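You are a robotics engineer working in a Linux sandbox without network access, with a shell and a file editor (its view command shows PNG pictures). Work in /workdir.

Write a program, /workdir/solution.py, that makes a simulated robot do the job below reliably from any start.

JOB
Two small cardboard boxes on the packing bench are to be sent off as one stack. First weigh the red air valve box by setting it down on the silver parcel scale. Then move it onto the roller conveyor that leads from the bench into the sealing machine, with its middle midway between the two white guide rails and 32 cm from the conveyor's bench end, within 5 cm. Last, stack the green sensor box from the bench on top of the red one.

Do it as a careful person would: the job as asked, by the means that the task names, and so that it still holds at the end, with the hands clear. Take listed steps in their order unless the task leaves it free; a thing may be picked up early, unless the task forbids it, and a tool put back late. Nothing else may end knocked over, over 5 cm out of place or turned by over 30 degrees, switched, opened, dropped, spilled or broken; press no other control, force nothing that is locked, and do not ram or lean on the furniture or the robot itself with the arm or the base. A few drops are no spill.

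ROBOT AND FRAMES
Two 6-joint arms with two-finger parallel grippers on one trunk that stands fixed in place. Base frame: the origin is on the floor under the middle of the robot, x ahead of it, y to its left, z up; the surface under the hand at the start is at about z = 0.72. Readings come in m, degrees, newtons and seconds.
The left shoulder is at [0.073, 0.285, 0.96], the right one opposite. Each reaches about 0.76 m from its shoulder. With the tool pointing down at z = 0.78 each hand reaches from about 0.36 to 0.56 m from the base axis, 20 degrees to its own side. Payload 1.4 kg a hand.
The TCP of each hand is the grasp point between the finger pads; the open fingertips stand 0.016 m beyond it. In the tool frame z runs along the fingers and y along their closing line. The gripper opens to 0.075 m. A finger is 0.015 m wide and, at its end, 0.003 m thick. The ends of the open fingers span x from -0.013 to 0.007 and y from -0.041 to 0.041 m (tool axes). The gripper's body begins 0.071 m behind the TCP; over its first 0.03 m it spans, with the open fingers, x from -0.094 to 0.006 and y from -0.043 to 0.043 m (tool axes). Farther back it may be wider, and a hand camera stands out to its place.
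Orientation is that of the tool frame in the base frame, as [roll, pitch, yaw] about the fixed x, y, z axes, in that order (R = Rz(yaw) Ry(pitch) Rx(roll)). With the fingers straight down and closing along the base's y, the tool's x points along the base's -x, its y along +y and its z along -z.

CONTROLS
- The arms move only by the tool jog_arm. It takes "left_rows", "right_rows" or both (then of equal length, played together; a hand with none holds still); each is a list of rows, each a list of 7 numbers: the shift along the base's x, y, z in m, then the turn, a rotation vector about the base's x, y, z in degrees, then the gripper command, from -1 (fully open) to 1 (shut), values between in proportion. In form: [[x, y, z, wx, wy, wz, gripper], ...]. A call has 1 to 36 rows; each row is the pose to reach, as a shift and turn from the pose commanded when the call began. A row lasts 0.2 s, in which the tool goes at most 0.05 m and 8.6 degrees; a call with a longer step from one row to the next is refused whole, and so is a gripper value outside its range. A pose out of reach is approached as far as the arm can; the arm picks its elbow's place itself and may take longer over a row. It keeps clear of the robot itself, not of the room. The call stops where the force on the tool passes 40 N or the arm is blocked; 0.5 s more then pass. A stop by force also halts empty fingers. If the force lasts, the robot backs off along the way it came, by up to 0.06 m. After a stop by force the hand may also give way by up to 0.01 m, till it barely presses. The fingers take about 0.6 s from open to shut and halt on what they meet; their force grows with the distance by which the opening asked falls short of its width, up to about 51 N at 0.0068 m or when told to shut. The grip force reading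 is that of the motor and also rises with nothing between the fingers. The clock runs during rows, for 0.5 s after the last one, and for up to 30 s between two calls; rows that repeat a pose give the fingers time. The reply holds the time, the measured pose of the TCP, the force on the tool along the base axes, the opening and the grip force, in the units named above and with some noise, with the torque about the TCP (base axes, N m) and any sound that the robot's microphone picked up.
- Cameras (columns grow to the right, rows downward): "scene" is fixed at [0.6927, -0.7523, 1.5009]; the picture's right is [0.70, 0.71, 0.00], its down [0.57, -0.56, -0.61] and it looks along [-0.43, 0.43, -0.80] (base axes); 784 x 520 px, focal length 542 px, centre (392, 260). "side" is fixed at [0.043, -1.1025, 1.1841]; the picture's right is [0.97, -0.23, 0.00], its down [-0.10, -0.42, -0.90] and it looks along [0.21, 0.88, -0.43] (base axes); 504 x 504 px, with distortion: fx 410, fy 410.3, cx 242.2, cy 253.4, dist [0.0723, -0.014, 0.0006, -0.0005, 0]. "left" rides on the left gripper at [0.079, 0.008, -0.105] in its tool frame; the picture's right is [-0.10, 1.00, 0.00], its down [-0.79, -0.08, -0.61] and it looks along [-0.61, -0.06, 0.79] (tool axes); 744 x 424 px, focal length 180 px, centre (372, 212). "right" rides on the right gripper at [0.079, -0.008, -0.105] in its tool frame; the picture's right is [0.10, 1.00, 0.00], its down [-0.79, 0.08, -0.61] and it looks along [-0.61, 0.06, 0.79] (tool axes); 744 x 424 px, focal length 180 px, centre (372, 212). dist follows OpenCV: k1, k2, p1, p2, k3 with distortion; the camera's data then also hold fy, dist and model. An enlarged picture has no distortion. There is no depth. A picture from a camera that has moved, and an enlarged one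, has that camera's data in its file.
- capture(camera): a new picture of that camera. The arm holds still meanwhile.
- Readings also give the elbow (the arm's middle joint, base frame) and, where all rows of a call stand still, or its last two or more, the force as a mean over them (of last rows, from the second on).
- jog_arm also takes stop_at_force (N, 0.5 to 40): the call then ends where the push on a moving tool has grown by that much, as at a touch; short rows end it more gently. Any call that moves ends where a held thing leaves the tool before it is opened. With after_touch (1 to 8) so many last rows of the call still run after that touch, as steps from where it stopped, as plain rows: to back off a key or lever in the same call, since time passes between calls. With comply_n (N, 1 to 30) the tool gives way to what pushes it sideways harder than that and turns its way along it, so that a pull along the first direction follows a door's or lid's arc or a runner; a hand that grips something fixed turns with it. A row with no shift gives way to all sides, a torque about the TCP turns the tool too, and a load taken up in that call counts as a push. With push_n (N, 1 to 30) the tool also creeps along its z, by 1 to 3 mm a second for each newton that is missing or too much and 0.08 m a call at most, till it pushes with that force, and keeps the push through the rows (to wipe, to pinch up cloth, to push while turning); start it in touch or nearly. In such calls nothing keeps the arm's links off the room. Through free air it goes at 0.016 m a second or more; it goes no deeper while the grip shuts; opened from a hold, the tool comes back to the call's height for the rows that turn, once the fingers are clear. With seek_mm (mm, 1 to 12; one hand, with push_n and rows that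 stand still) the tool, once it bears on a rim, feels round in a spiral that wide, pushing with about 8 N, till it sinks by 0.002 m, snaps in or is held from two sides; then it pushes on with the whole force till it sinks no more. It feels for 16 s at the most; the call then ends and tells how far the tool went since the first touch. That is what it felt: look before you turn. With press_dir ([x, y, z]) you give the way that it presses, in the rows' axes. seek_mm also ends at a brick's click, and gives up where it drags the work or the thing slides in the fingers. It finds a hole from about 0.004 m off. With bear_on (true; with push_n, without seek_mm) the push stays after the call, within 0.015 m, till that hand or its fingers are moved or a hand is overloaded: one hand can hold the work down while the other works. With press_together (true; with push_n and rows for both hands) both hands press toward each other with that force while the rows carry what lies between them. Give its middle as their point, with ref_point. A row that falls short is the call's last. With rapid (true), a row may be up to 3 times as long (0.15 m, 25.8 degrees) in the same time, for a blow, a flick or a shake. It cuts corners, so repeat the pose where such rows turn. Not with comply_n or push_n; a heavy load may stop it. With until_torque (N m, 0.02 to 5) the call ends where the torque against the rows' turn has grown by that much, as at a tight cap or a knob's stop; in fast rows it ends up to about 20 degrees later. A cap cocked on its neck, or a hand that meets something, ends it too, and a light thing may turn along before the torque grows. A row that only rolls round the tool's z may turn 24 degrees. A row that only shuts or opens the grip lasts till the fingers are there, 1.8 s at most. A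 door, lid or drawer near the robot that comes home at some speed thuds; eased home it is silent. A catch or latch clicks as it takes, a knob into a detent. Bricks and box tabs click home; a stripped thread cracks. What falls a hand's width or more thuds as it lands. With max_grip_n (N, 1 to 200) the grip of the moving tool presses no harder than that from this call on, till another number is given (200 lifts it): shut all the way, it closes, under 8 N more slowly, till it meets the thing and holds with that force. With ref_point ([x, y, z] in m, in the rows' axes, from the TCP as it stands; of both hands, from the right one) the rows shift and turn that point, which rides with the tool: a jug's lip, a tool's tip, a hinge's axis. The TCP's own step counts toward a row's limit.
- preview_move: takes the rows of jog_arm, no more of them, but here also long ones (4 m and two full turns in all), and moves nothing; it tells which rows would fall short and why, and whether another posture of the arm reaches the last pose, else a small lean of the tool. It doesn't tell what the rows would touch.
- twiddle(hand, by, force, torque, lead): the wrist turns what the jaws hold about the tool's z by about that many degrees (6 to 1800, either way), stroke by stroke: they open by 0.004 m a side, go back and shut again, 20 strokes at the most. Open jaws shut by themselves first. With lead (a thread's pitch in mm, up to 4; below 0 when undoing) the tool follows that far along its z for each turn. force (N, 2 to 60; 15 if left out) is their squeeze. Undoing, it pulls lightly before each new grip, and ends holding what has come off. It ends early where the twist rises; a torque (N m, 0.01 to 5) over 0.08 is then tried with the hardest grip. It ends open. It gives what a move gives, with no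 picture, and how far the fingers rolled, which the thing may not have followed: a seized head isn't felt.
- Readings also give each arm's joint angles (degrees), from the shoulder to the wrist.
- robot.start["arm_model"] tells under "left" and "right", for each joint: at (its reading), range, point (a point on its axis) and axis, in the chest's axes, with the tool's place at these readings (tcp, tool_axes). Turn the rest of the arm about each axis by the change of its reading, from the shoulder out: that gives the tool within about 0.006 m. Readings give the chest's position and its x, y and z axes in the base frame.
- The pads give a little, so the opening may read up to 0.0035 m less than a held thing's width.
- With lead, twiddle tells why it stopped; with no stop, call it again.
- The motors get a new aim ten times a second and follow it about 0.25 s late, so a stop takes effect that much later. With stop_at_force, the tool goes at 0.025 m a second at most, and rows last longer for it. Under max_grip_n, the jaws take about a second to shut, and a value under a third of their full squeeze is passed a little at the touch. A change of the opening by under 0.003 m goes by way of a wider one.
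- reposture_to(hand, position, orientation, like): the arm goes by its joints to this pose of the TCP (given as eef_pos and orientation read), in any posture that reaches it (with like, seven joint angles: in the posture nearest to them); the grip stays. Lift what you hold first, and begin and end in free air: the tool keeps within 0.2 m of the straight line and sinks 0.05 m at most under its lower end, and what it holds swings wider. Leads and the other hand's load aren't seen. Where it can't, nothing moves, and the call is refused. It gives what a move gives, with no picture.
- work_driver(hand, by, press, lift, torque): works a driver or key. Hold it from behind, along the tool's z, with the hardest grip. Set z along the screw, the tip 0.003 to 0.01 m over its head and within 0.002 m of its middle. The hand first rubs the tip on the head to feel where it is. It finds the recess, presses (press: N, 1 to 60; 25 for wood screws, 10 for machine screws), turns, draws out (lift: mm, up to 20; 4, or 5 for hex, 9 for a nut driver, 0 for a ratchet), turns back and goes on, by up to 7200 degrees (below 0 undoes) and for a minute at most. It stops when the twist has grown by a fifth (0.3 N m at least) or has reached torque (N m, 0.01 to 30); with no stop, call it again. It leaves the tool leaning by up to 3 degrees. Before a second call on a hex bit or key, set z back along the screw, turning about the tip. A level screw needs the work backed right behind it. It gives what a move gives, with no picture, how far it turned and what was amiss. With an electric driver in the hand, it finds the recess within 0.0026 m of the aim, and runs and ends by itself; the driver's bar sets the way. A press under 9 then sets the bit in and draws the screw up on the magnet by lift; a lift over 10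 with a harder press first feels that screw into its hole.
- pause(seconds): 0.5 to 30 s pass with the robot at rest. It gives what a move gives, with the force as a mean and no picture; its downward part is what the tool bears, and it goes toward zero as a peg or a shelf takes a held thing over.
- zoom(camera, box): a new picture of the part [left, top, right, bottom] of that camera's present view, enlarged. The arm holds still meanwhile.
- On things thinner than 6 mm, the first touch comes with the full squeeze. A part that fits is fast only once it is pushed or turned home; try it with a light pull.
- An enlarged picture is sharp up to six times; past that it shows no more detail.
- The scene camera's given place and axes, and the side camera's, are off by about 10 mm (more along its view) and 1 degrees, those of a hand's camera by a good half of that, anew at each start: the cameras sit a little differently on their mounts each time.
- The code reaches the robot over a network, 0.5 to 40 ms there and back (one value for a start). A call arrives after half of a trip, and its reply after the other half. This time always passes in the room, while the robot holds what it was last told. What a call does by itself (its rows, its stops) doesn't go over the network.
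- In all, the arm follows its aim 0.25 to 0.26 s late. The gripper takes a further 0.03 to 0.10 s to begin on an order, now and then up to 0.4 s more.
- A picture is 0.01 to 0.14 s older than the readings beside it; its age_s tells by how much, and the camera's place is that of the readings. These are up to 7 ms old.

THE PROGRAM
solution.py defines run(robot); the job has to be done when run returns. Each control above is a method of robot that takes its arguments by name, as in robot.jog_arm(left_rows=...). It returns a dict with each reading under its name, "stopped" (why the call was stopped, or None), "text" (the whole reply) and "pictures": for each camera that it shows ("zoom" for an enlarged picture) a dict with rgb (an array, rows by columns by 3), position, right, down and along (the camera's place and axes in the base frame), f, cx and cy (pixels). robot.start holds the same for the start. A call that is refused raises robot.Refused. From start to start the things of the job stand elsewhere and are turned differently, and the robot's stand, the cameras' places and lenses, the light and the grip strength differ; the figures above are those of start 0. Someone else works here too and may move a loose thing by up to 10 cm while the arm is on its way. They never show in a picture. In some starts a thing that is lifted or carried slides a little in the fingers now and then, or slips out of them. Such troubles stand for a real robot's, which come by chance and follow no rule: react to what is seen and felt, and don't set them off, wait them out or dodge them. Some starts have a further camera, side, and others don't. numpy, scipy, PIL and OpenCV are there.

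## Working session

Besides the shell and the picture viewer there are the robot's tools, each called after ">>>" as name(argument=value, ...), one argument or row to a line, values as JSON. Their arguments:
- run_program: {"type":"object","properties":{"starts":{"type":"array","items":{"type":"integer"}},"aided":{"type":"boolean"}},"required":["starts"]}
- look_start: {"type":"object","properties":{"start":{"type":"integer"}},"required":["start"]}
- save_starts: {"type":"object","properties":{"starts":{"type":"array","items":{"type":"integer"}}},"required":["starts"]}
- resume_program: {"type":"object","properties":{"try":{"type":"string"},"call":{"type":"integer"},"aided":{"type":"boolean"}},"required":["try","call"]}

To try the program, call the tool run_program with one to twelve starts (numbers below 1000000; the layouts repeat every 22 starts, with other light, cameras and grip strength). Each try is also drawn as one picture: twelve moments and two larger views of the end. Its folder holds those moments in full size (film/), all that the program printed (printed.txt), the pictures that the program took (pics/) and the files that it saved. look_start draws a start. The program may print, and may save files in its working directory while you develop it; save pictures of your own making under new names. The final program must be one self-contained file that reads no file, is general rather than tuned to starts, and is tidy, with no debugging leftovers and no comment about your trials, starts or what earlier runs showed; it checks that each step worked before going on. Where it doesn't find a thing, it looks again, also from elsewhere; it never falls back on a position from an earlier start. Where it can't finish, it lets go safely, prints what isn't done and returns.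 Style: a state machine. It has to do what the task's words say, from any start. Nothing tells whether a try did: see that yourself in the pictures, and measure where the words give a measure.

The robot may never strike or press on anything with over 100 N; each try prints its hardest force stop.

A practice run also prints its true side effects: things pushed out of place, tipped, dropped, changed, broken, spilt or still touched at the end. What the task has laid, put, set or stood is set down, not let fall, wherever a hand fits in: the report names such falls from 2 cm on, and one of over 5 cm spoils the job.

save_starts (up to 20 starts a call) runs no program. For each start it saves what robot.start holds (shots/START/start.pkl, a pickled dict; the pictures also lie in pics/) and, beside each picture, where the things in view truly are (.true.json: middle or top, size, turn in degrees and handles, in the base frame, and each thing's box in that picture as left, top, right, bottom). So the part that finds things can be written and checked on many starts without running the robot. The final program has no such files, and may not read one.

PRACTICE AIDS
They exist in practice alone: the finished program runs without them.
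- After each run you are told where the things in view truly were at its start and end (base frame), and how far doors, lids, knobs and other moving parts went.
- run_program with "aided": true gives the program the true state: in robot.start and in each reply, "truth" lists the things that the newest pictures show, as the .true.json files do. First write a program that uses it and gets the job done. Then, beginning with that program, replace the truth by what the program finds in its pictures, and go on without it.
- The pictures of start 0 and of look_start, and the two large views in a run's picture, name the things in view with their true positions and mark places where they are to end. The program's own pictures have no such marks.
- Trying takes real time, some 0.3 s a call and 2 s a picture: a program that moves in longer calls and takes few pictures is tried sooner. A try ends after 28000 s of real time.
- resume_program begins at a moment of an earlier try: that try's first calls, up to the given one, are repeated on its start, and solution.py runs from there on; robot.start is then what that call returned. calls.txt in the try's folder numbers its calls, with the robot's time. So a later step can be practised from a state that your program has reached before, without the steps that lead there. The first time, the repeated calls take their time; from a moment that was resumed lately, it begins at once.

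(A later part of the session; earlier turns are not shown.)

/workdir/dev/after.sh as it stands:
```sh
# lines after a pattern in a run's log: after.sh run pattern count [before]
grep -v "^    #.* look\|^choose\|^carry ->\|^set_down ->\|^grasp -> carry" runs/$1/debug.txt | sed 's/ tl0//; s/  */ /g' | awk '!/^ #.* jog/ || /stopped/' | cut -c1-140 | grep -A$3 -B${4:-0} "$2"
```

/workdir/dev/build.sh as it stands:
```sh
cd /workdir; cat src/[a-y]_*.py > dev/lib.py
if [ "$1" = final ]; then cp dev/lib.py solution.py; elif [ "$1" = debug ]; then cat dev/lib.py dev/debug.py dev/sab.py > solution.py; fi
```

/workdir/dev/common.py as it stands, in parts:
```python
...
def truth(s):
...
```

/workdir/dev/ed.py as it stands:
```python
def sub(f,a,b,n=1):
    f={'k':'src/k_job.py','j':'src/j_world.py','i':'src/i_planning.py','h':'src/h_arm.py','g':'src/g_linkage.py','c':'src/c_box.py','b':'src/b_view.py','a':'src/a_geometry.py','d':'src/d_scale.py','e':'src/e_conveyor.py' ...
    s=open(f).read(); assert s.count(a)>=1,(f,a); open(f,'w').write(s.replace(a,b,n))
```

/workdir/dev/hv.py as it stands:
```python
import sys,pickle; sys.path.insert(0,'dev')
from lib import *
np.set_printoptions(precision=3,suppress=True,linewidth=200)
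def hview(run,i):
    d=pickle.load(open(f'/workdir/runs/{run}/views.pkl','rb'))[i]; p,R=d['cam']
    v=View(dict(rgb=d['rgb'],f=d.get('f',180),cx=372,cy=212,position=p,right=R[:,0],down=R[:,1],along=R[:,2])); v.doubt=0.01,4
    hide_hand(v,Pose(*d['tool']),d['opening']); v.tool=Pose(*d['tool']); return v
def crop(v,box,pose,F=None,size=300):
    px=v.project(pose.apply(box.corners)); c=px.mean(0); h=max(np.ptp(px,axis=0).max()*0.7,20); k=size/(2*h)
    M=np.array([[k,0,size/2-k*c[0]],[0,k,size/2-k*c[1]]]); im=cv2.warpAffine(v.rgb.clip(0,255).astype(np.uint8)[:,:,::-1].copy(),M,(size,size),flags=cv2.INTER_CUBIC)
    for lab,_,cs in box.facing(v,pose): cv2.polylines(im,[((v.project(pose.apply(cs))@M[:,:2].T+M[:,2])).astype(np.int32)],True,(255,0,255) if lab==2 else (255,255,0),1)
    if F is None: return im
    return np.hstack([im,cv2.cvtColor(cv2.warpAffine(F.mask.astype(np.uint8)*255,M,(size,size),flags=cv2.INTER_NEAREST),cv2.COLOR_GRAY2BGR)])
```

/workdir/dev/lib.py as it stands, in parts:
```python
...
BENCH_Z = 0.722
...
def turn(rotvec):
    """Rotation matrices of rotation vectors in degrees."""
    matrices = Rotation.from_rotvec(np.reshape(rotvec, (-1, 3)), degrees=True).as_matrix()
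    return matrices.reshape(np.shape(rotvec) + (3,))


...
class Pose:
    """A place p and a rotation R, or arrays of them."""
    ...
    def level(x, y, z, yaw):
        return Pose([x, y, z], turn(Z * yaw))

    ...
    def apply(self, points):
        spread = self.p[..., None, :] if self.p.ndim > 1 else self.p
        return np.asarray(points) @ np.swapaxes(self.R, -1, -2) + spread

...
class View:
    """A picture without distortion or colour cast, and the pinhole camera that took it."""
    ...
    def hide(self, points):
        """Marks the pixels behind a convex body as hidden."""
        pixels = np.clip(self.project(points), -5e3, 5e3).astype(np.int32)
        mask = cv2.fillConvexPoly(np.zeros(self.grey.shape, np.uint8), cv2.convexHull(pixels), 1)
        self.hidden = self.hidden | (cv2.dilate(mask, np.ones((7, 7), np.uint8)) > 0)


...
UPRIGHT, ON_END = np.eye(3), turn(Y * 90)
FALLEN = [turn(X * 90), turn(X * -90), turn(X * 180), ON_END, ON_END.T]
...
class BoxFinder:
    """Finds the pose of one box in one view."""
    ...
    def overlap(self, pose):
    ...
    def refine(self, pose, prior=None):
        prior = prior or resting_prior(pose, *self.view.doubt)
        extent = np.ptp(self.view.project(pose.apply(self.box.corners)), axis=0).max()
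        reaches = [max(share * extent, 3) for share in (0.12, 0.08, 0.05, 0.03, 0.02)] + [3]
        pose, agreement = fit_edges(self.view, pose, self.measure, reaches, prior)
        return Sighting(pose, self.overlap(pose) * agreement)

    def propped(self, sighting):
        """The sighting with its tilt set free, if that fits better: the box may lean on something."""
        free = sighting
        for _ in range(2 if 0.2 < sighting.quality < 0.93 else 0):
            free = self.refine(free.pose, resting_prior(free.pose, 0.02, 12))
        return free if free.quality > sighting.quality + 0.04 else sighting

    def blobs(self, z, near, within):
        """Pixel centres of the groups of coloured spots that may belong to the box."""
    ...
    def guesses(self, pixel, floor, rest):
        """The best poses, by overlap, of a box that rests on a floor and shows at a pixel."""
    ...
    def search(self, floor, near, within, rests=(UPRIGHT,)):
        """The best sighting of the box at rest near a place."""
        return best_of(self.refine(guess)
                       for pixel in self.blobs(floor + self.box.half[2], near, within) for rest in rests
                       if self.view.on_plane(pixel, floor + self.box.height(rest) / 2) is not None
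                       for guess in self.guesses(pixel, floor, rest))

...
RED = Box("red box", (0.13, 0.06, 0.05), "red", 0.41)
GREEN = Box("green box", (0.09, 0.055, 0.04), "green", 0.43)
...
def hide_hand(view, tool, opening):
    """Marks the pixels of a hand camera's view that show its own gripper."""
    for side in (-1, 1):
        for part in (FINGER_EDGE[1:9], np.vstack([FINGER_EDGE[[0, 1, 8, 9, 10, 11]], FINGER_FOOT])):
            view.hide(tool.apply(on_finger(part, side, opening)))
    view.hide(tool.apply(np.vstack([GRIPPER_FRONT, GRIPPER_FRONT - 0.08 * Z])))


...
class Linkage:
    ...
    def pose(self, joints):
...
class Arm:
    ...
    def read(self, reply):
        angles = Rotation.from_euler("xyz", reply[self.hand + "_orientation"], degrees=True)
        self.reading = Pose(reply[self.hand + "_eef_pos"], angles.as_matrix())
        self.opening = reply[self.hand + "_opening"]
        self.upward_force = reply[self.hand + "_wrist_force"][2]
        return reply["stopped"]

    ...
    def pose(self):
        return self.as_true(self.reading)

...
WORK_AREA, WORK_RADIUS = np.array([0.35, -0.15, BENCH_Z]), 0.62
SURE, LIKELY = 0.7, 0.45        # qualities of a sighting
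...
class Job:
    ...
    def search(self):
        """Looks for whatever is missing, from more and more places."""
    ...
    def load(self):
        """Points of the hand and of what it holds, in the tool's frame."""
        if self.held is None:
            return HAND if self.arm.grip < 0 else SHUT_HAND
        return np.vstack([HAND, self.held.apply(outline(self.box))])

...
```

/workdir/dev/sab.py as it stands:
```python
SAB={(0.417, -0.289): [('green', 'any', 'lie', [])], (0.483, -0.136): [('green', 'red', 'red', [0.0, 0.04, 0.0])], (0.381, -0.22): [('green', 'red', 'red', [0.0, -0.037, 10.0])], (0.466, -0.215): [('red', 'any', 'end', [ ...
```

View /workdir/dev/views.png

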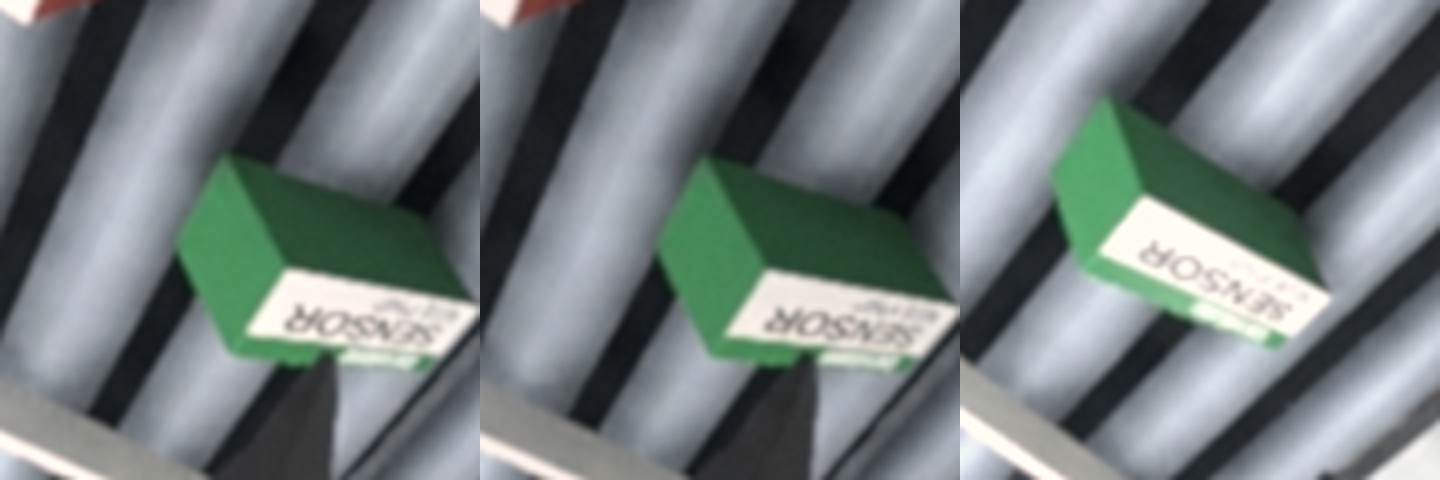

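```bash
cd /workdir; cat > dev/t_fall.py <<'E'
import sys,pickle,numpy as np,cv2
sys.path.insert(0,'/workdir/dev')
from lib import *
from hv import hview,crop
ims=[]
for i in (40,41,44):
    v=hview('025_start11',i); F=BoxFinder(GREEN,v); near=np.array([0.2,-0.6,0.748])
    bl=F.blobs(0.74,near,0.25); print(i,bl)
    res=[]
    for k,rest in enumerate(FALLEN):
        for g in F.guesses(bl[0],0.72,rest):
            s=F.refine(g); res.append((s.quality,k,g,s.pose)); print('  ',k,g.p,round(g.yaw),round(F.overlap(g),2),'->',s.pose.p,round(s.pose.yaw),round(s.quality,2),round(F.overlap(s.pose),2))
    b=max(res,key=lambda r:r[0]); ims.append(np.hstack([crop(v,GREEN,b[2]),crop(v,GREEN,b[3],F)]))
cv2.imwrite('/workdir/dev/views.png',np.vstack(ims))
E
python dev/t_fall.py
```

```text
40 [array([314.199, 171.598])]
   0 [ 0.186 -0.624  0.747] 20 0.63 -> [ 0.188 -0.619  0.752] 26 0.39 0.71
   0 [ 0.187 -0.612  0.747] -150 0.56 -> [ 0.188 -0.61   0.749] -151 0.29 0.59
   0 [ 0.188 -0.649  0.747] -70 0.45 -> [ 0.188 -0.646  0.75 ] -69 0.13 0.48
   0 [ 0.165 -0.656  0.747] 100 0.45 -> [ 0.158 -0.661  0.738] 98 0.13 0.45
   1 [ 0.186 -0.624  0.747] -160 0.63 -> [ 0.188 -0.619  0.752] -154 0.39 0.71
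   1 [ 0.184 -0.621  0.747] 40 0.44 -> [ 0.189 -0.615  0.747] 27 0.17 0.46
   1 [ 0.176 -0.628  0.747] 60 0.43 -> [ 0.182 -0.624  0.745] 44 0.1 0.43
   1 [ 0.188 -0.649  0.747] 110 0.45 -> [ 0.188 -0.646  0.75 ] 111 0.13 0.48
   2 [ 0.176 -0.615  0.74 ] 60 0.59 -> [ 0.178 -0.615  0.737] 59 0.1 0.59
   2 [ 0.176 -0.615  0.74 ] -120 0.59 -> [ 0.178 -0.615  0.737] -121 0.1 0.59
   2 [ 0.182 -0.642  0.74 ] 120 0.6 -> [ 0.178 -0.651  0.739] 109 0.21 0.61
   2 [ 0.182 -0.642  0.74 ] -60 0.6 -> [ 0.178 -0.651  0.739] -71 0.21 0.61
   3 [ 0.168 -0.593  0.765] -10 0.6 -> [ 0.164 -0.593  0.768] -176 0.2 0.6
   3 [ 0.176 -0.607  0.765] -80 0.58 -> [ 0.175 -0.601  0.767] -28 0.12 0.57
   3 [ 0.169 -0.596  0.765] -170 0.53 -> [ 0.168 -0.591  0.771] -17 0.15 0.56
   3 [ 0.175 -0.591  0.765] 150 0.54 -> [ 0.175 -0.586  0.775] -174 0.18 0.56
   4 [ 0.168 -0.593  0.765] 170 0.6 -> [ 0.164 -0.593  0.768] 4 0.2 0.6
   4 [ 0.174 -0.595  0.765] -90 0.54 -> [ 0.171 -0.585  0.769] 8 0.19 0.56
   4 [ 0.176 -0.607  0.765] 100 0.58 -> [ 0.175 -0.601  0.767] 152 0.12 0.57
   4 [ 0.169 -0.596  0.765] 10 0.53 -> [ 0.168 -0.591  0.771] 163 0.15 0.56
41 [array([314.226, 171.898])]
   0 [ 0.186 -0.624  0.747] 20 0.63 -> [ 0.189 -0.619  0.754] 26 0.39 0.7
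   0 [ 0.187 -0.612  0.747] -150 0.57 -> [ 0.188 -0.611  0.748] -151 0.32 0.58
   0 [ 0.188 -0.649  0.747] -70 0.45 -> [ 0.188 -0.646  0.751] -70 0.13 0.48
   0 [ 0.163 -0.658  0.747] 100 0.46 -> [ 0.158 -0.662  0.737] 98 0.14 0.46
   1 [ 0.186 -0.624  0.747] -160 0.63 -> [ 0.189 -0.619  0.754] -154 0.39 0.7
   1 [ 0.182 -0.623  0.747] 40 0.42 -> [ 0.189 -0.616  0.747] 28 0.18 0.46
   1 [ 0.188 -0.649  0.747] 110 0.45 -> [ 0.188 -0.646  0.751] 110 0.13 0.48
   1 [ 0.178 -0.631  0.747] 60 0.43 -> [ 0.182 -0.624  0.745] 45 0.11 0.43
   2 [ 0.177 -0.618  0.74 ] 60 0.59 -> [ 0.178 -0.616  0.737] 59 0.12 0.59
   2 [ 0.177 -0.618  0.74 ] -120 0.59 -> [ 0.177 -0.615  0.737] -120 0.12 0.59
   2 [ 0.182 -0.643  0.74 ] 120 0.6 -> [ 0.179 -0.649  0.743] 111 0.22 0.61
   2 [ 0.182 -0.643  0.74 ] -60 0.6 -> [ 0.179 -0.649  0.743] -69 0.22 0.61
   3 [ 0.168 -0.594  0.765] -10 0.6 -> [ 0.164 -0.594  0.768] -174 0.18 0.6
   3 [ 0.174 -0.605  0.765] -80 0.57 -> [ 0.173 -0.602  0.764] 155 0.12 0.56
   3 [ 0.172 -0.597  0.765] -150 0.56 -> [ 0.172 -0.593  0.771] -95 0.13 0.56
   3 [ 0.169 -0.596  0.765] -170 0.53 -> [ 0.168 -0.593  0.769] -36 0.2 0.56
   4 [ 0.168 -0.594  0.765] 170 0.6 -> [ 0.164 -0.594  0.768] 6 0.18 0.6
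   4 [ 0.171 -0.594  0.765] -100 0.57 -> [ 0.172 -0.594  0.771] 67 0.12 0.56
   4 [ 0.174 -0.605  0.765] 100 0.57 -> [ 0.173 -0.602  0.764] -25 0.12 0.56
   4 [ 0.172 -0.597  0.765] 30 0.56 -> [ 0.172 -0.593  0.771] 85 0.13 0.56
44 [array([280.451, 130.087]), array([309.586, 164.724])]
   0 [ 0.189 -0.625  0.747] 20 0.63 -> [ 0.191 -0.62   0.755] 21 0.41 0.68
   0 [ 0.188 -0.611  0.747] -160 0.53 -> [ 0.19  -0.609  0.75 ] -160 0.26 0.55
   0 [ 0.182 -0.65   0.747] -70 0.42 -> [ 0.184 -0.65   0.752] -74 0.11 0.43
   0 [ 0.152 -0.661  0.747] 90 0.39 -> [ 0.147 -0.657  0.75 ] 91 0.14 0.38
   1 [ 0.189 -0.625  0.747] -160 0.63 -> [ 0.191 -0.62   0.755] -159 0.41 0.68
   1 [ 0.182 -0.65   0.747] 110 0.42 -> [ 0.184 -0.65   0.752] 106 0.11 0.43
   1 [ 0.179 -0.623  0.747] 40 0.4 -> [ 0.182 -0.62   0.744] 32 0.12 0.39
   1 [ 0.159 -0.66   0.747] -80 0.41 -> [ 0.16  -0.657  0.746] -70 0.08 0.4
   2 [ 0.184 -0.623  0.74 ] 30 0.53 -> [ 0.19  -0.623  0.745] 23 0.19 0.53
   2 [ 0.184 -0.623  0.74 ] -150 0.53 -> [ 0.19  -0.623  0.745] -157 0.19 0.53
   2 [ 0.175 -0.619  0.74 ] 60 0.52 -> [ 0.175 -0.615  0.739] 59 0.14 0.51
   2 [ 0.175 -0.619  0.74 ] -120 0.52 -> [ 0.176 -0.615  0.739] -120 0.15 0.51
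   3 [ 0.172 -0.602  0.765] 0 0.54 -> [ 0.171 -0.6    0.765] -158 0.21 0.55
   3 [ 0.175 -0.602  0.765] -160 0.54 -> [ 0.177 -0.603  0.764] -59 0.14 0.56
   3 [ 0.18  -0.608  0.765] -90 0.56 -> [ 0.181 -0.607  0.762] -18 0.13 0.55
   3 [ 0.181 -0.606  0.765] 110 0.5 -> [ 0.179 -0.612  0.759] -77 0.17 0.5
   4 [ 0.172 -0.602  0.765] 180 0.53 -> [ 0.176 -0.599  0.769] 162 0.16 0.54
   4 [ 0.175 -0.602  0.765] 20 0.54 -> [ 0.177 -0.603  0.764] 121 0.14 0.56
   4 [ 0.18  -0.608  0.765] 90 0.56 -> [ 0.181 -0.607  0.762] 162 0.13 0.55
   4 [ 0.178 -0.602  0.765] -110 0.53 -> [ 0.178 -0.603  0.767] 68 0.09 0.51
```

View /workdir/dev/views.png

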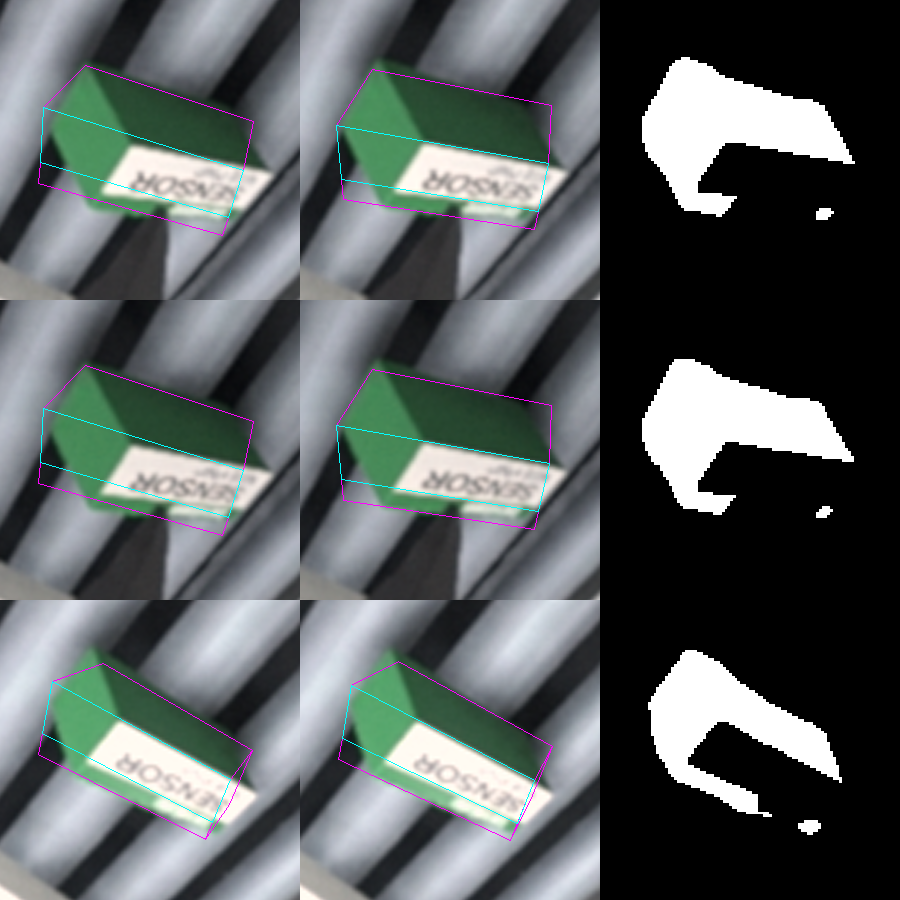

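```bash
cd /workdir; cat > dev/t_fall.py <<'E'
import sys,pickle,numpy as np,cv2,time
sys.path.insert(0,'/workdir/dev')
from lib import *
from hv import hview,crop
ims=[]
WEDGED=[turn(axis*angle)@rest for axis,rest in ((X,UPRIGHT),(Y,UPRIGHT),(Y,FALLEN[0])) for angle in range(45,360,90)]
for i in (40,41,44):
    v=hview('025_start11',i); F=BoxFinder(GREEN,v); near=np.array([0.2,-0.6,0.748])
    t=time.time(); s=F.search(0.70,near,0.25,WEDGED); s2=F.propped(s); print(i,s.quality,s2.quality,s2.pose.p,s2.pose.R[2],time.time()-t)
    t=time.time(); s3=F.propped(F.search(0.72,near,0.25,FALLEN)); print('  ',s3.quality,s3.pose.R[2],time.time()-t)
    ims.append(crop(v,GREEN,s2.pose,F))
cv2.imwrite('/workdir/dev/views.png',np.hstack(ims))
E
python dev/t_fall.py; sh dev/after.sh 025_start7 SABOTAGE 90
```

```text
40 0.9430496019595836 0.9430496019595836 [ 0.191 -0.619  0.749] [-0.632  0.773  0.059] 1.5601799488067627
   0.45189744798032605 [-0.364  0.93  -0.046] 0.6792304515838623
41 0.94238517058197 0.94238517058197 [ 0.191 -0.62   0.749] [-0.634  0.771  0.061] 1.590338945388794
   0.39134556404394133 [-0.069  0.995 -0.07 ] 0.6674349308013916
44 0.8724884184443008 0.8724884184443008 [ 0.192 -0.62   0.752] [-0.622  0.78   0.064] 3.2193942070007324
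   0.4947397774228712 [-0.205  0.978 -0.02 ] 1.3743901252746582
SABOTAGE ('green', 'red', 'red', [0.0, 0.04, 0.0])
recover -> look_again 
look_again -> choose red b [ 27.9 -544.1 745. ] y0 l0 err[-0.1 -4.1 0. ] 0.1 green [ 36. -474. 747.5] y180 l90u[ 0. 1. -0.] err[6. 5. 0.5] -
 sight True green [ 35. -472.7 750.4] y-0 l85u[ 0. -1. 0.1] err[5. 6.3 3.4] -0.4 tl90 q [27.7 84.7] tilt [1.2 5. 0. ] sag 3.7
approach -> choose 
 sight True green [ 35.4 -470.9 751.2] y-0 l83u[ 0. -1. 0.1] err[5.4 8.1 4.2] -0.5 tl90 q [52.9 56.3] tilt [1.2 5. 0. ] sag 3.7
approach -> draw_nearer drag 9.1 [-140. 1.1 0. ] [65.9 -2.7 27.5] [-90.4 0. 0. ]
recover -> choose 
 sight True green [ 35. -470.9 751.2] y-0 l83u[ 0. -1. 0.1] err[5. 8.1 4.2] -0.4 tl90 q [54.7 57.9] tilt [1.2 5. 0. ] sag 3.7
approach -> draw_nearer drag 7.7 [-140. 1.1 0. ] [65.9 -3.7 27.4] [-90.5 0. 0. ]
 sight False green [ 35. -470.9 751.2] y-0 l83u[ 0. -1. 0.1] err[5. 8.1 4.2] -0.4 tl90 q [0. 0.] tilt [1.2 5. 0. ] sag 3.7
 sight True green [ 35.4 -470.4 747.5] y180 l90u[-0. 1. 0.] err[5.4 8.6 0.5] -0.1 tl90 q [48.8 79.8] tilt [1. 6.9 0. ] sag 7.0
draw_nearer -> choose 
 sight True green [ 35.8 -469.2 747.5] y180 l90u[ 0. 1. -0.] err[5.8 9.8 0.5] -0.5 tl90 q [86.3 86.3] tilt [0.9 7.7 0. ] sag 5.8
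approach -> draw_nearer drag 10.9 [140. -0.3 0. ] [-57.9 -6.7 26.5] [-40.1 45. -90. ]
 sight True green [ 33.4 -476.8 744.3] y180 l87u[-0.1 1. 0.1] err[ 3.4 2.2 -2.7] -0.2 tl90 q [87.9 87.9] tilt [0.9 7.7 0. ] sag 5.8
 sight True green [ 30.7 -477.8 747.3] y179 l84u[-0.1 1. 0.1] err[0.7 1.2 0.3] -0.7 tl90 q [78.1 86.8] tilt [0.9 7.7 0. ] sag 5.8
 sight True green [ 69. -477.2 749.4] y175 l84u[-0.3 0.9 0.1] err[ 1. -4.2 -1.6] -2.6 tl89 q [44.8 72.9] tilt [0.9 7.7 0. ] sag 5.8
 sight True green [ 76.1 -465.5 747.5] y1 l90u[ 0. -1. 0.] err[0.1 6.5 0.5] -0.4 tl90 q [ 4.2 92.4] tilt [-0.7 5.7 0. ] sag 3.5
draw_nearer -> choose 
 sight True green [ 75.3 -462.9 747.5] y1 l90u[ 0. -1. -0.] err[-0.7 9.1 0.5] -0.0 tl90 q [94.4 94.4] tilt [-1. 6.9 0. ] sag 4.7
approach -> draw_nearer drag 8.8 [132. -46.6 0. ] [-66.2 15.7 27.5] [-89.4 0. 0. ]
 sight False green [ 75.3 -462.9 747.5] y1 l90u[ 0. -1. -0.] err[-0.7 9.1 0.5] -0.0 tl90 q [0. 0.] tilt [-1. 6.9 0. ] sag 4.7
recover -> choose 
recover -> choose 
 sight True green [ 74.5 -466.6 747.5] y1 l90u[ 0. -1. 0.] err[-1.5 5.4 0.5] -0.3 tl90 q [92.1 92.1] tilt [-1.3 4.9 0. ] sag 3.1
approach -> draw_nearer drag 10.5 [140. 2.4 0. ] [-53.3 -6.4 28.7] [-39. 35. -90.]
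 sight True green [ 77.3 -472.4 747.5] y-0 l90u[-0. -1. 0.] err[ 1.3 -0.4 0.5] -1.4 tl90 q [76.7 76.7] tilt [2.3 5.5 0. ] sag 2.0
 sight True green [ 76.4 -474.4 747.5] y-0 l90u[ 0. -1. -0.] err[ 0.4 -2.4 0.5] -1.2 tl90 q [78.7 80.3] tilt [1.9 7. 0. ] sag 2.2
 sight True green [ 103.8 -472.9 747.5] y178 l90u[ 0. 1. -0.] err[ 0.8 -4.9 0.5] -1.7 tl90 q [67.9 79.6] tilt [1.6 6.3 0. ] sag -0.8
 sight True green [ 105.1 -461.7 747.5] y180 l90u[-0. 1. 0.] err[1.1 6.3 0.5] -0.4 tl90 q [ 6.7 97.9] tilt [-0. 4.9 0. ] sag 3.2
draw_nearer -> choose 
 sight True green [ 104. -461.6 747.5] y180 l90u[-0. 1. -0.] err[0. 6.4 0.5] -0.5 tl90 q [96.3 96.3] tilt [-0.4 5.1 0. ] sag 2.6
approach -> give_up 
give_up -> None 
```

View /workdir/dev/views.png

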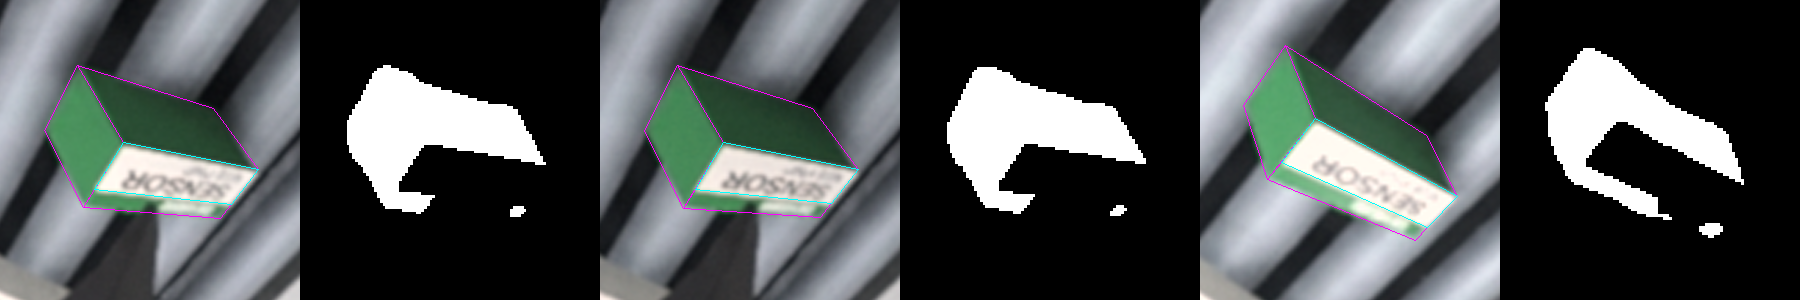

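```bash
cd /workdir; cat dev/t_box3.py dev/ed.py dev/mksab.py dev/common.py; nproc
```

```text
import sys; sys.path.insert(0,'dev')
from common import *
from lib import *
from multiprocessing import Pool
def one(s):
    st=load(s); T=truth(s); out=[]
    for cam in st['pictures']:
        for box,n in ((RED,'red'),(GREEN,'green')):
            v=View(st['pictures'][cam]); c=np.array(T[n]['centre'])
            if cam in('left','right'):
                e=Rotation.from_euler('xyz',st[cam+'_orientation'],degrees=True).as_matrix(); hide_hand(v,Pose(st[cam+'_eef_pos'],e),0.075); v.doubt=0.01,4
            F=BoxFinder(box,v); tq=0;fq=0;fp=None
            for px in F.blobs(BENCH_Z+box.half[2],WORK_AREA,WORK_RADIUS):
                for rest in RESTING_TURNS:
                    if v.on_plane(px,BENCH_Z+box.height(rest)/2) is None: continue
                    if rest is not RESTING_TURNS[0] and flat_distance(v.on_plane(px,BENCH_Z+.02),c)<0.09 and s>10: continue
                    for g in F.guesses(px,BENCH_Z,rest):
                        r=F.refine(g)
                        if flat_distance(r.pose.p,c)<0.07:
                            if rest is RESTING_TURNS[0]: tq=max(tq,r.quality)
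                            else: out.append((s,cam,n,'tumb',r.quality,0))
                        elif r.quality>fq: fq,fp=r.quality,r.pose.p
            out.append((s,cam,n,'true',tq,bool(v.sees(c[None],5)[0]))); out.append((s,cam,n,'false',fq,fp))
    return out
if __name__=='__main__':
    R=sum(Pool(2).map(one,range(30)),[]); np.set_printoptions(precision=2,suppress=True,linewidth=200)
    for cam in ('scene','side','right','left'):
        for n in ('red','green'):
            t=sorted(r[4] for r in R if r[1:4]==(cam,n,'true') and r[5]); f=sorted((round(r[4],2),r[0]) for r in R if r[1:4]==(cam,n,'false'))
            tb=[round(max([r[4] for r in R if r[:4]==(s,cam,n,'tumb')],default=0)-max([r[4] for r in R if r[:4]==(s,cam,n,'true')],default=0),2) for s in range(11)]
            print(cam,n,'true',np.array(t[:7]),'med',np.round(np.median(t),2),'false',f[-3:],'tumb-true max',max(tb))
def sub(f,a,b,n=1):
    f={'k':'src/k_job.py','j':'src/j_world.py','i':'src/i_planning.py','h':'src/h_arm.py','g':'src/g_linkage.py','c':'src/c_box.py','b':'src/b_view.py','a':'src/a_geometry.py','d':'src/d_scale.py','e':'src/e_conveyor.py','f':'src/f_fingers.py','dbg':'dev/debug.py'}.get(f,f)
    s=open(f).read(); assert s.count(a)>=1,(f,a); open(f,'w').write(s.replace(a,b,n))
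# usage: python dev/mksab.py layout:box:dest:how[:arg] ...   (writes dev/sab.py: test drops for the debug build)
import sys; sys.path.insert(0,'dev')
from common import truth
T={}
for a in sys.argv[1:]:
    s,box,dest,how,*arg=a.split(':'); c=truth(int(s))['red']['centre']
    T.setdefault((round(c[0],3),round(c[1],3)),[]).append((box,dest,how,[float(x) for x in arg]))
open('dev/sab.py','w').write(f'SAB={T!r}\n')
import pickle, json, glob, numpy as np, cv2
from scipy.spatial.transform import Rotation as Rot
def load(s):
    return pickle.load(open(f'/workdir/shots/{s}/start.pkl','rb'))
_T={}
def truth(s):
    L=s%22
    if L in _T: return _T[L]
    th={}
    for k in range(L,1000,22):
        for f in glob.glob(f'/workdir/shots/{k}/pics/*.true.json'):
            for t in json.load(open(f))['things']:
                n=t['name']
                if n=='parts pack': n='red' if t['size'][0]>0.11 else 'green'
                th[n]=t
    _T[L]=th
    return th
2
```

```bash
cd /workdir; python - <<'E'
import sys; sys.path.insert(0,'dev')
from ed import sub
sub('c','''UPRIGHT, ON_END = np.eye(3), turn(Y * 90)
FALLEN = [turn(X * 90), turn(X * -90), turn(X * 180), ON_END, ON_END.T]
''','''UPRIGHT = np.eye(3)
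FALLEN = [turn(spin) for spin in (X * 90, X * -90, X * 180, Y * 90, Y * -90)]
WEDGED = [turn(axis * angle) @ rest     # with an edge down between two rollers
          for axis, rest in ((X, UPRIGHT), (Y, UPRIGHT), (Y, FALLEN[0])) for angle in range(45, 360, 90)]
''')
sub('k','''        upright = finder.propped(finder.search(floor, near, within))
        if upright.quality > SURE:
            return upright
        fallen = finder.search(floor, near, within, FALLEN)
        return fallen if fallen.quality > upright.quality + 0.15 else upright
''','''        best = finder.propped(finder.search(floor, near, within))
        for rests, sunk in ((FALLEN, 0), (WEDGED, 0.015)):
            if best.quality <= SURE and (rests is FALLEN or self.conveyor_checked):
                other = finder.propped(finder.search(floor - sunk, near, within, rests))
                best = other if other.quality > best.quality + 0.15 else best
        return best
''')
sub('k','self.visits["draw_nearer"] < 5','self.visits["draw_nearer"] < MAX_DRAGS')
sub('k','MAX_STEPS = 150','MAX_STEPS, MAX_DRAGS = 200, 12')
E
sh dev/build.sh
cat > dev/t_box4.py <<'E'
import sys; sys.path.insert(0,'dev')
from common import *
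from lib import *
from multiprocessing import Pool
def one(s):
    st=load(s); T=truth(s); out=[]
    for cam in st['pictures']:
        for box,n in ((RED,'red'),(GREEN,'green')):
            v=View(st['pictures'][cam]); c=np.array(T[n]['centre'])
            if cam in('left','right'):
                e=Rotation.from_euler('xyz',st[cam+'_orientation'],degrees=True).as_matrix(); hide_hand(v,Pose(st[cam+'_eef_pos'],e),0.075); v.doubt=0.01,4
            v.hide(Pose.level(*c,T[n]['yaw']).apply(box.corners*1.7))
            F=BoxFinder(box,v)
            q=[F.propped(F.search(BENCH_Z-sunk,WORK_AREA,WORK_RADIUS,rests)) for rests,sunk in (((UPRIGHT,),0),(FALLEN,0),(WEDGED,0.015))]
            out.append((s,cam,n,[round(x.quality,2) for x in q],[None if x.pose is None else x.pose.p.round(2) for x in q]))
    return out
if __name__=='__main__':
    R=sum(Pool(2).map(one,range(22)),[])
    for r in sorted(R,key=lambda r:-max(r[3]))[:16]: print(r[:4],r[4][int(np.argmax(r[3]))])
E
time python dev/t_box4.py
```

```text
(19, 'right', 'green', [np.float64(0.41), np.float64(0.56), np.float64(0.67)]) [0.58 0.35 0.75]
(19, 'left', 'green', [np.float64(0.39), np.float64(0.38), np.float64(0.51)]) [0.62 0.41 0.75]
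(1, 'left', 'green', [np.float64(0.3), np.float64(0.46), 0.0]) [0.64 0.49 0.75]
(16, 'scene', 'red', [np.float64(0.35), np.float64(0.4), np.float64(0.34)]) [ 0.85 -0.45  0.78]
(19, 'side', 'green', [np.float64(0.27), np.float64(0.27), np.float64(0.29)]) [0.27 0.02 0.75]
(0, 'scene', 'red', [0.0, 0.0, 0.0]) None
(0, 'scene', 'green', [0.0, 0.0, 0.0]) None
(0, 'right', 'red', [0.0, 0.0, 0.0]) None
(0, 'right', 'green', [0.0, 0.0, 0.0]) None
(0, 'left', 'red', [0.0, 0.0, 0.0]) None
(0, 'left', 'green', [0.0, 0.0, 0.0]) None
(0, 'side', 'red', [0.0, 0.0, 0.0]) None
(0, 'side', 'green', [0.0, 0.0, 0.0]) None
(1, 'scene', 'red', [0.0, 0.0, 0.0]) None
(1, 'scene', 'green', [0.0, 0.0, 0.0]) None
(1, 'right', 'red', [0.0, 0.0, 0.0]) None
real	0m13.466s
user	0m19.326s
sys	0m0.473s
```

```bash
cd /workdir; awk 'length>104 {print FILENAME":"FNR": "length": "$0}' src/*.py; python -m pyflakes dev/lib.py 2>&1 | head; python - <<'E'
import ast,re,collections
s=open('/workdir/dev/lib.py').read(); t=ast.parse(s)
names=set()
for n in ast.walk(t):
    if isinstance(n,(ast.FunctionDef,ast.ClassDef)): names.add(n.name)
    if isinstance(n,ast.Name) and isinstance(n.ctx,ast.Store): names.add(n.id)
    if isinstance(n,ast.Attribute) and isinstance(n.ctx,ast.Store): names.add(n.attr)
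    if isinstance(n,ast.arg): names.add(n.arg)
print([n for n in names if len(re.findall(r'\b'+n+r'\b',s))<2])
E
```

```text
src/c_box.py:7: 105:           for axis, rest in ((X, UPRIGHT), (Y, UPRIGHT), (Y, FALLEN[0])) for angle in range(45, 360, 90)]
src/h_arm.py:65: 106:         return [self.as_true(pose) for pose in self.linkage.sweep(self.as_read(start), self.as_read(end))]
src/i_planning.py:18: 106: CROSSBEAM = Block(Pose.level(0.041, 0, 0, 0), (0.123, 0.437), 0.857, 0.015)     # carries the robot's arms
src/i_planning.py:85: 109:         depth, ways = 0.026, [*itertools.product((*range(-20, 51, 10), 55), (0.3, 0, -0.2, -0.4, -0.7), [0]),
src/j_world.py:135: 106:         costs = STOPOVER_COST + np.minimum(onward_costs(arms, box, pose.R, places, targets, obstacles), 8)
src/j_world.py:151: 109:             targets = {"scale": self.on_scale, "conveyor": self.on_conveyor, RED: self.on_red}[destination]()
src/j_world.py:153: 109:             onward = onward_costs(arms, box, UPRIGHT, targets.poses, self.on_conveyor(), self.obstacles(box))
src/j_world.py:155: 110:         targets, rest = self.with_stopovers(arms, box, UPRIGHT, targets), self.settled(box, self.poses[box]).R
src/k_job.py:146: 108:             arm.follow([arm.within_reach(hook.shifted(world.poses[box].p + above * Z), 0.001)], 0.01, 0.004)
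src/k_job.py:219: 105:         arm.lower(tool.shifted(-(0.005 if target.lean < 5 else 0.028) * Z))     # to tip, it has to touch
src/k_job.py:283: 110:         delivered = all(world.poses[thing] is not None for thing in (RED, "conveyor")) and world.red_on_goal()
src/k_job.py:287: 107:         print("Not done:", "; ".join(step for step, done in steps.items() if not done) or "the last check")
src/k_job.py:339: 105:             return NOT_SEEN if bench is None else find_conveyor(view, WORK_AREA - 0.1 * Y, 0.55, bench.p)
src/k_job.py:419: 114:         poses[support] = self.arm.learn(sighting.pose, view, last.p[2]) if support is RED else last.shifted(shift)
src/k_job.py:499: 111:         costs = placing_costs(self.arm, Pose.stack([self.held.inverse()]), targets, world.obstacles(box))[:, 0]
src/k_job.py:501: 110:         costs += self.arm.way_cost(tools) + np.minimum(np.linalg.norm(tools.p - self.arm.pose.p, axis=1), 0.1)
python3.13: No module named pyflakes
['__matmul__', '__getitem__', '__add__']
```

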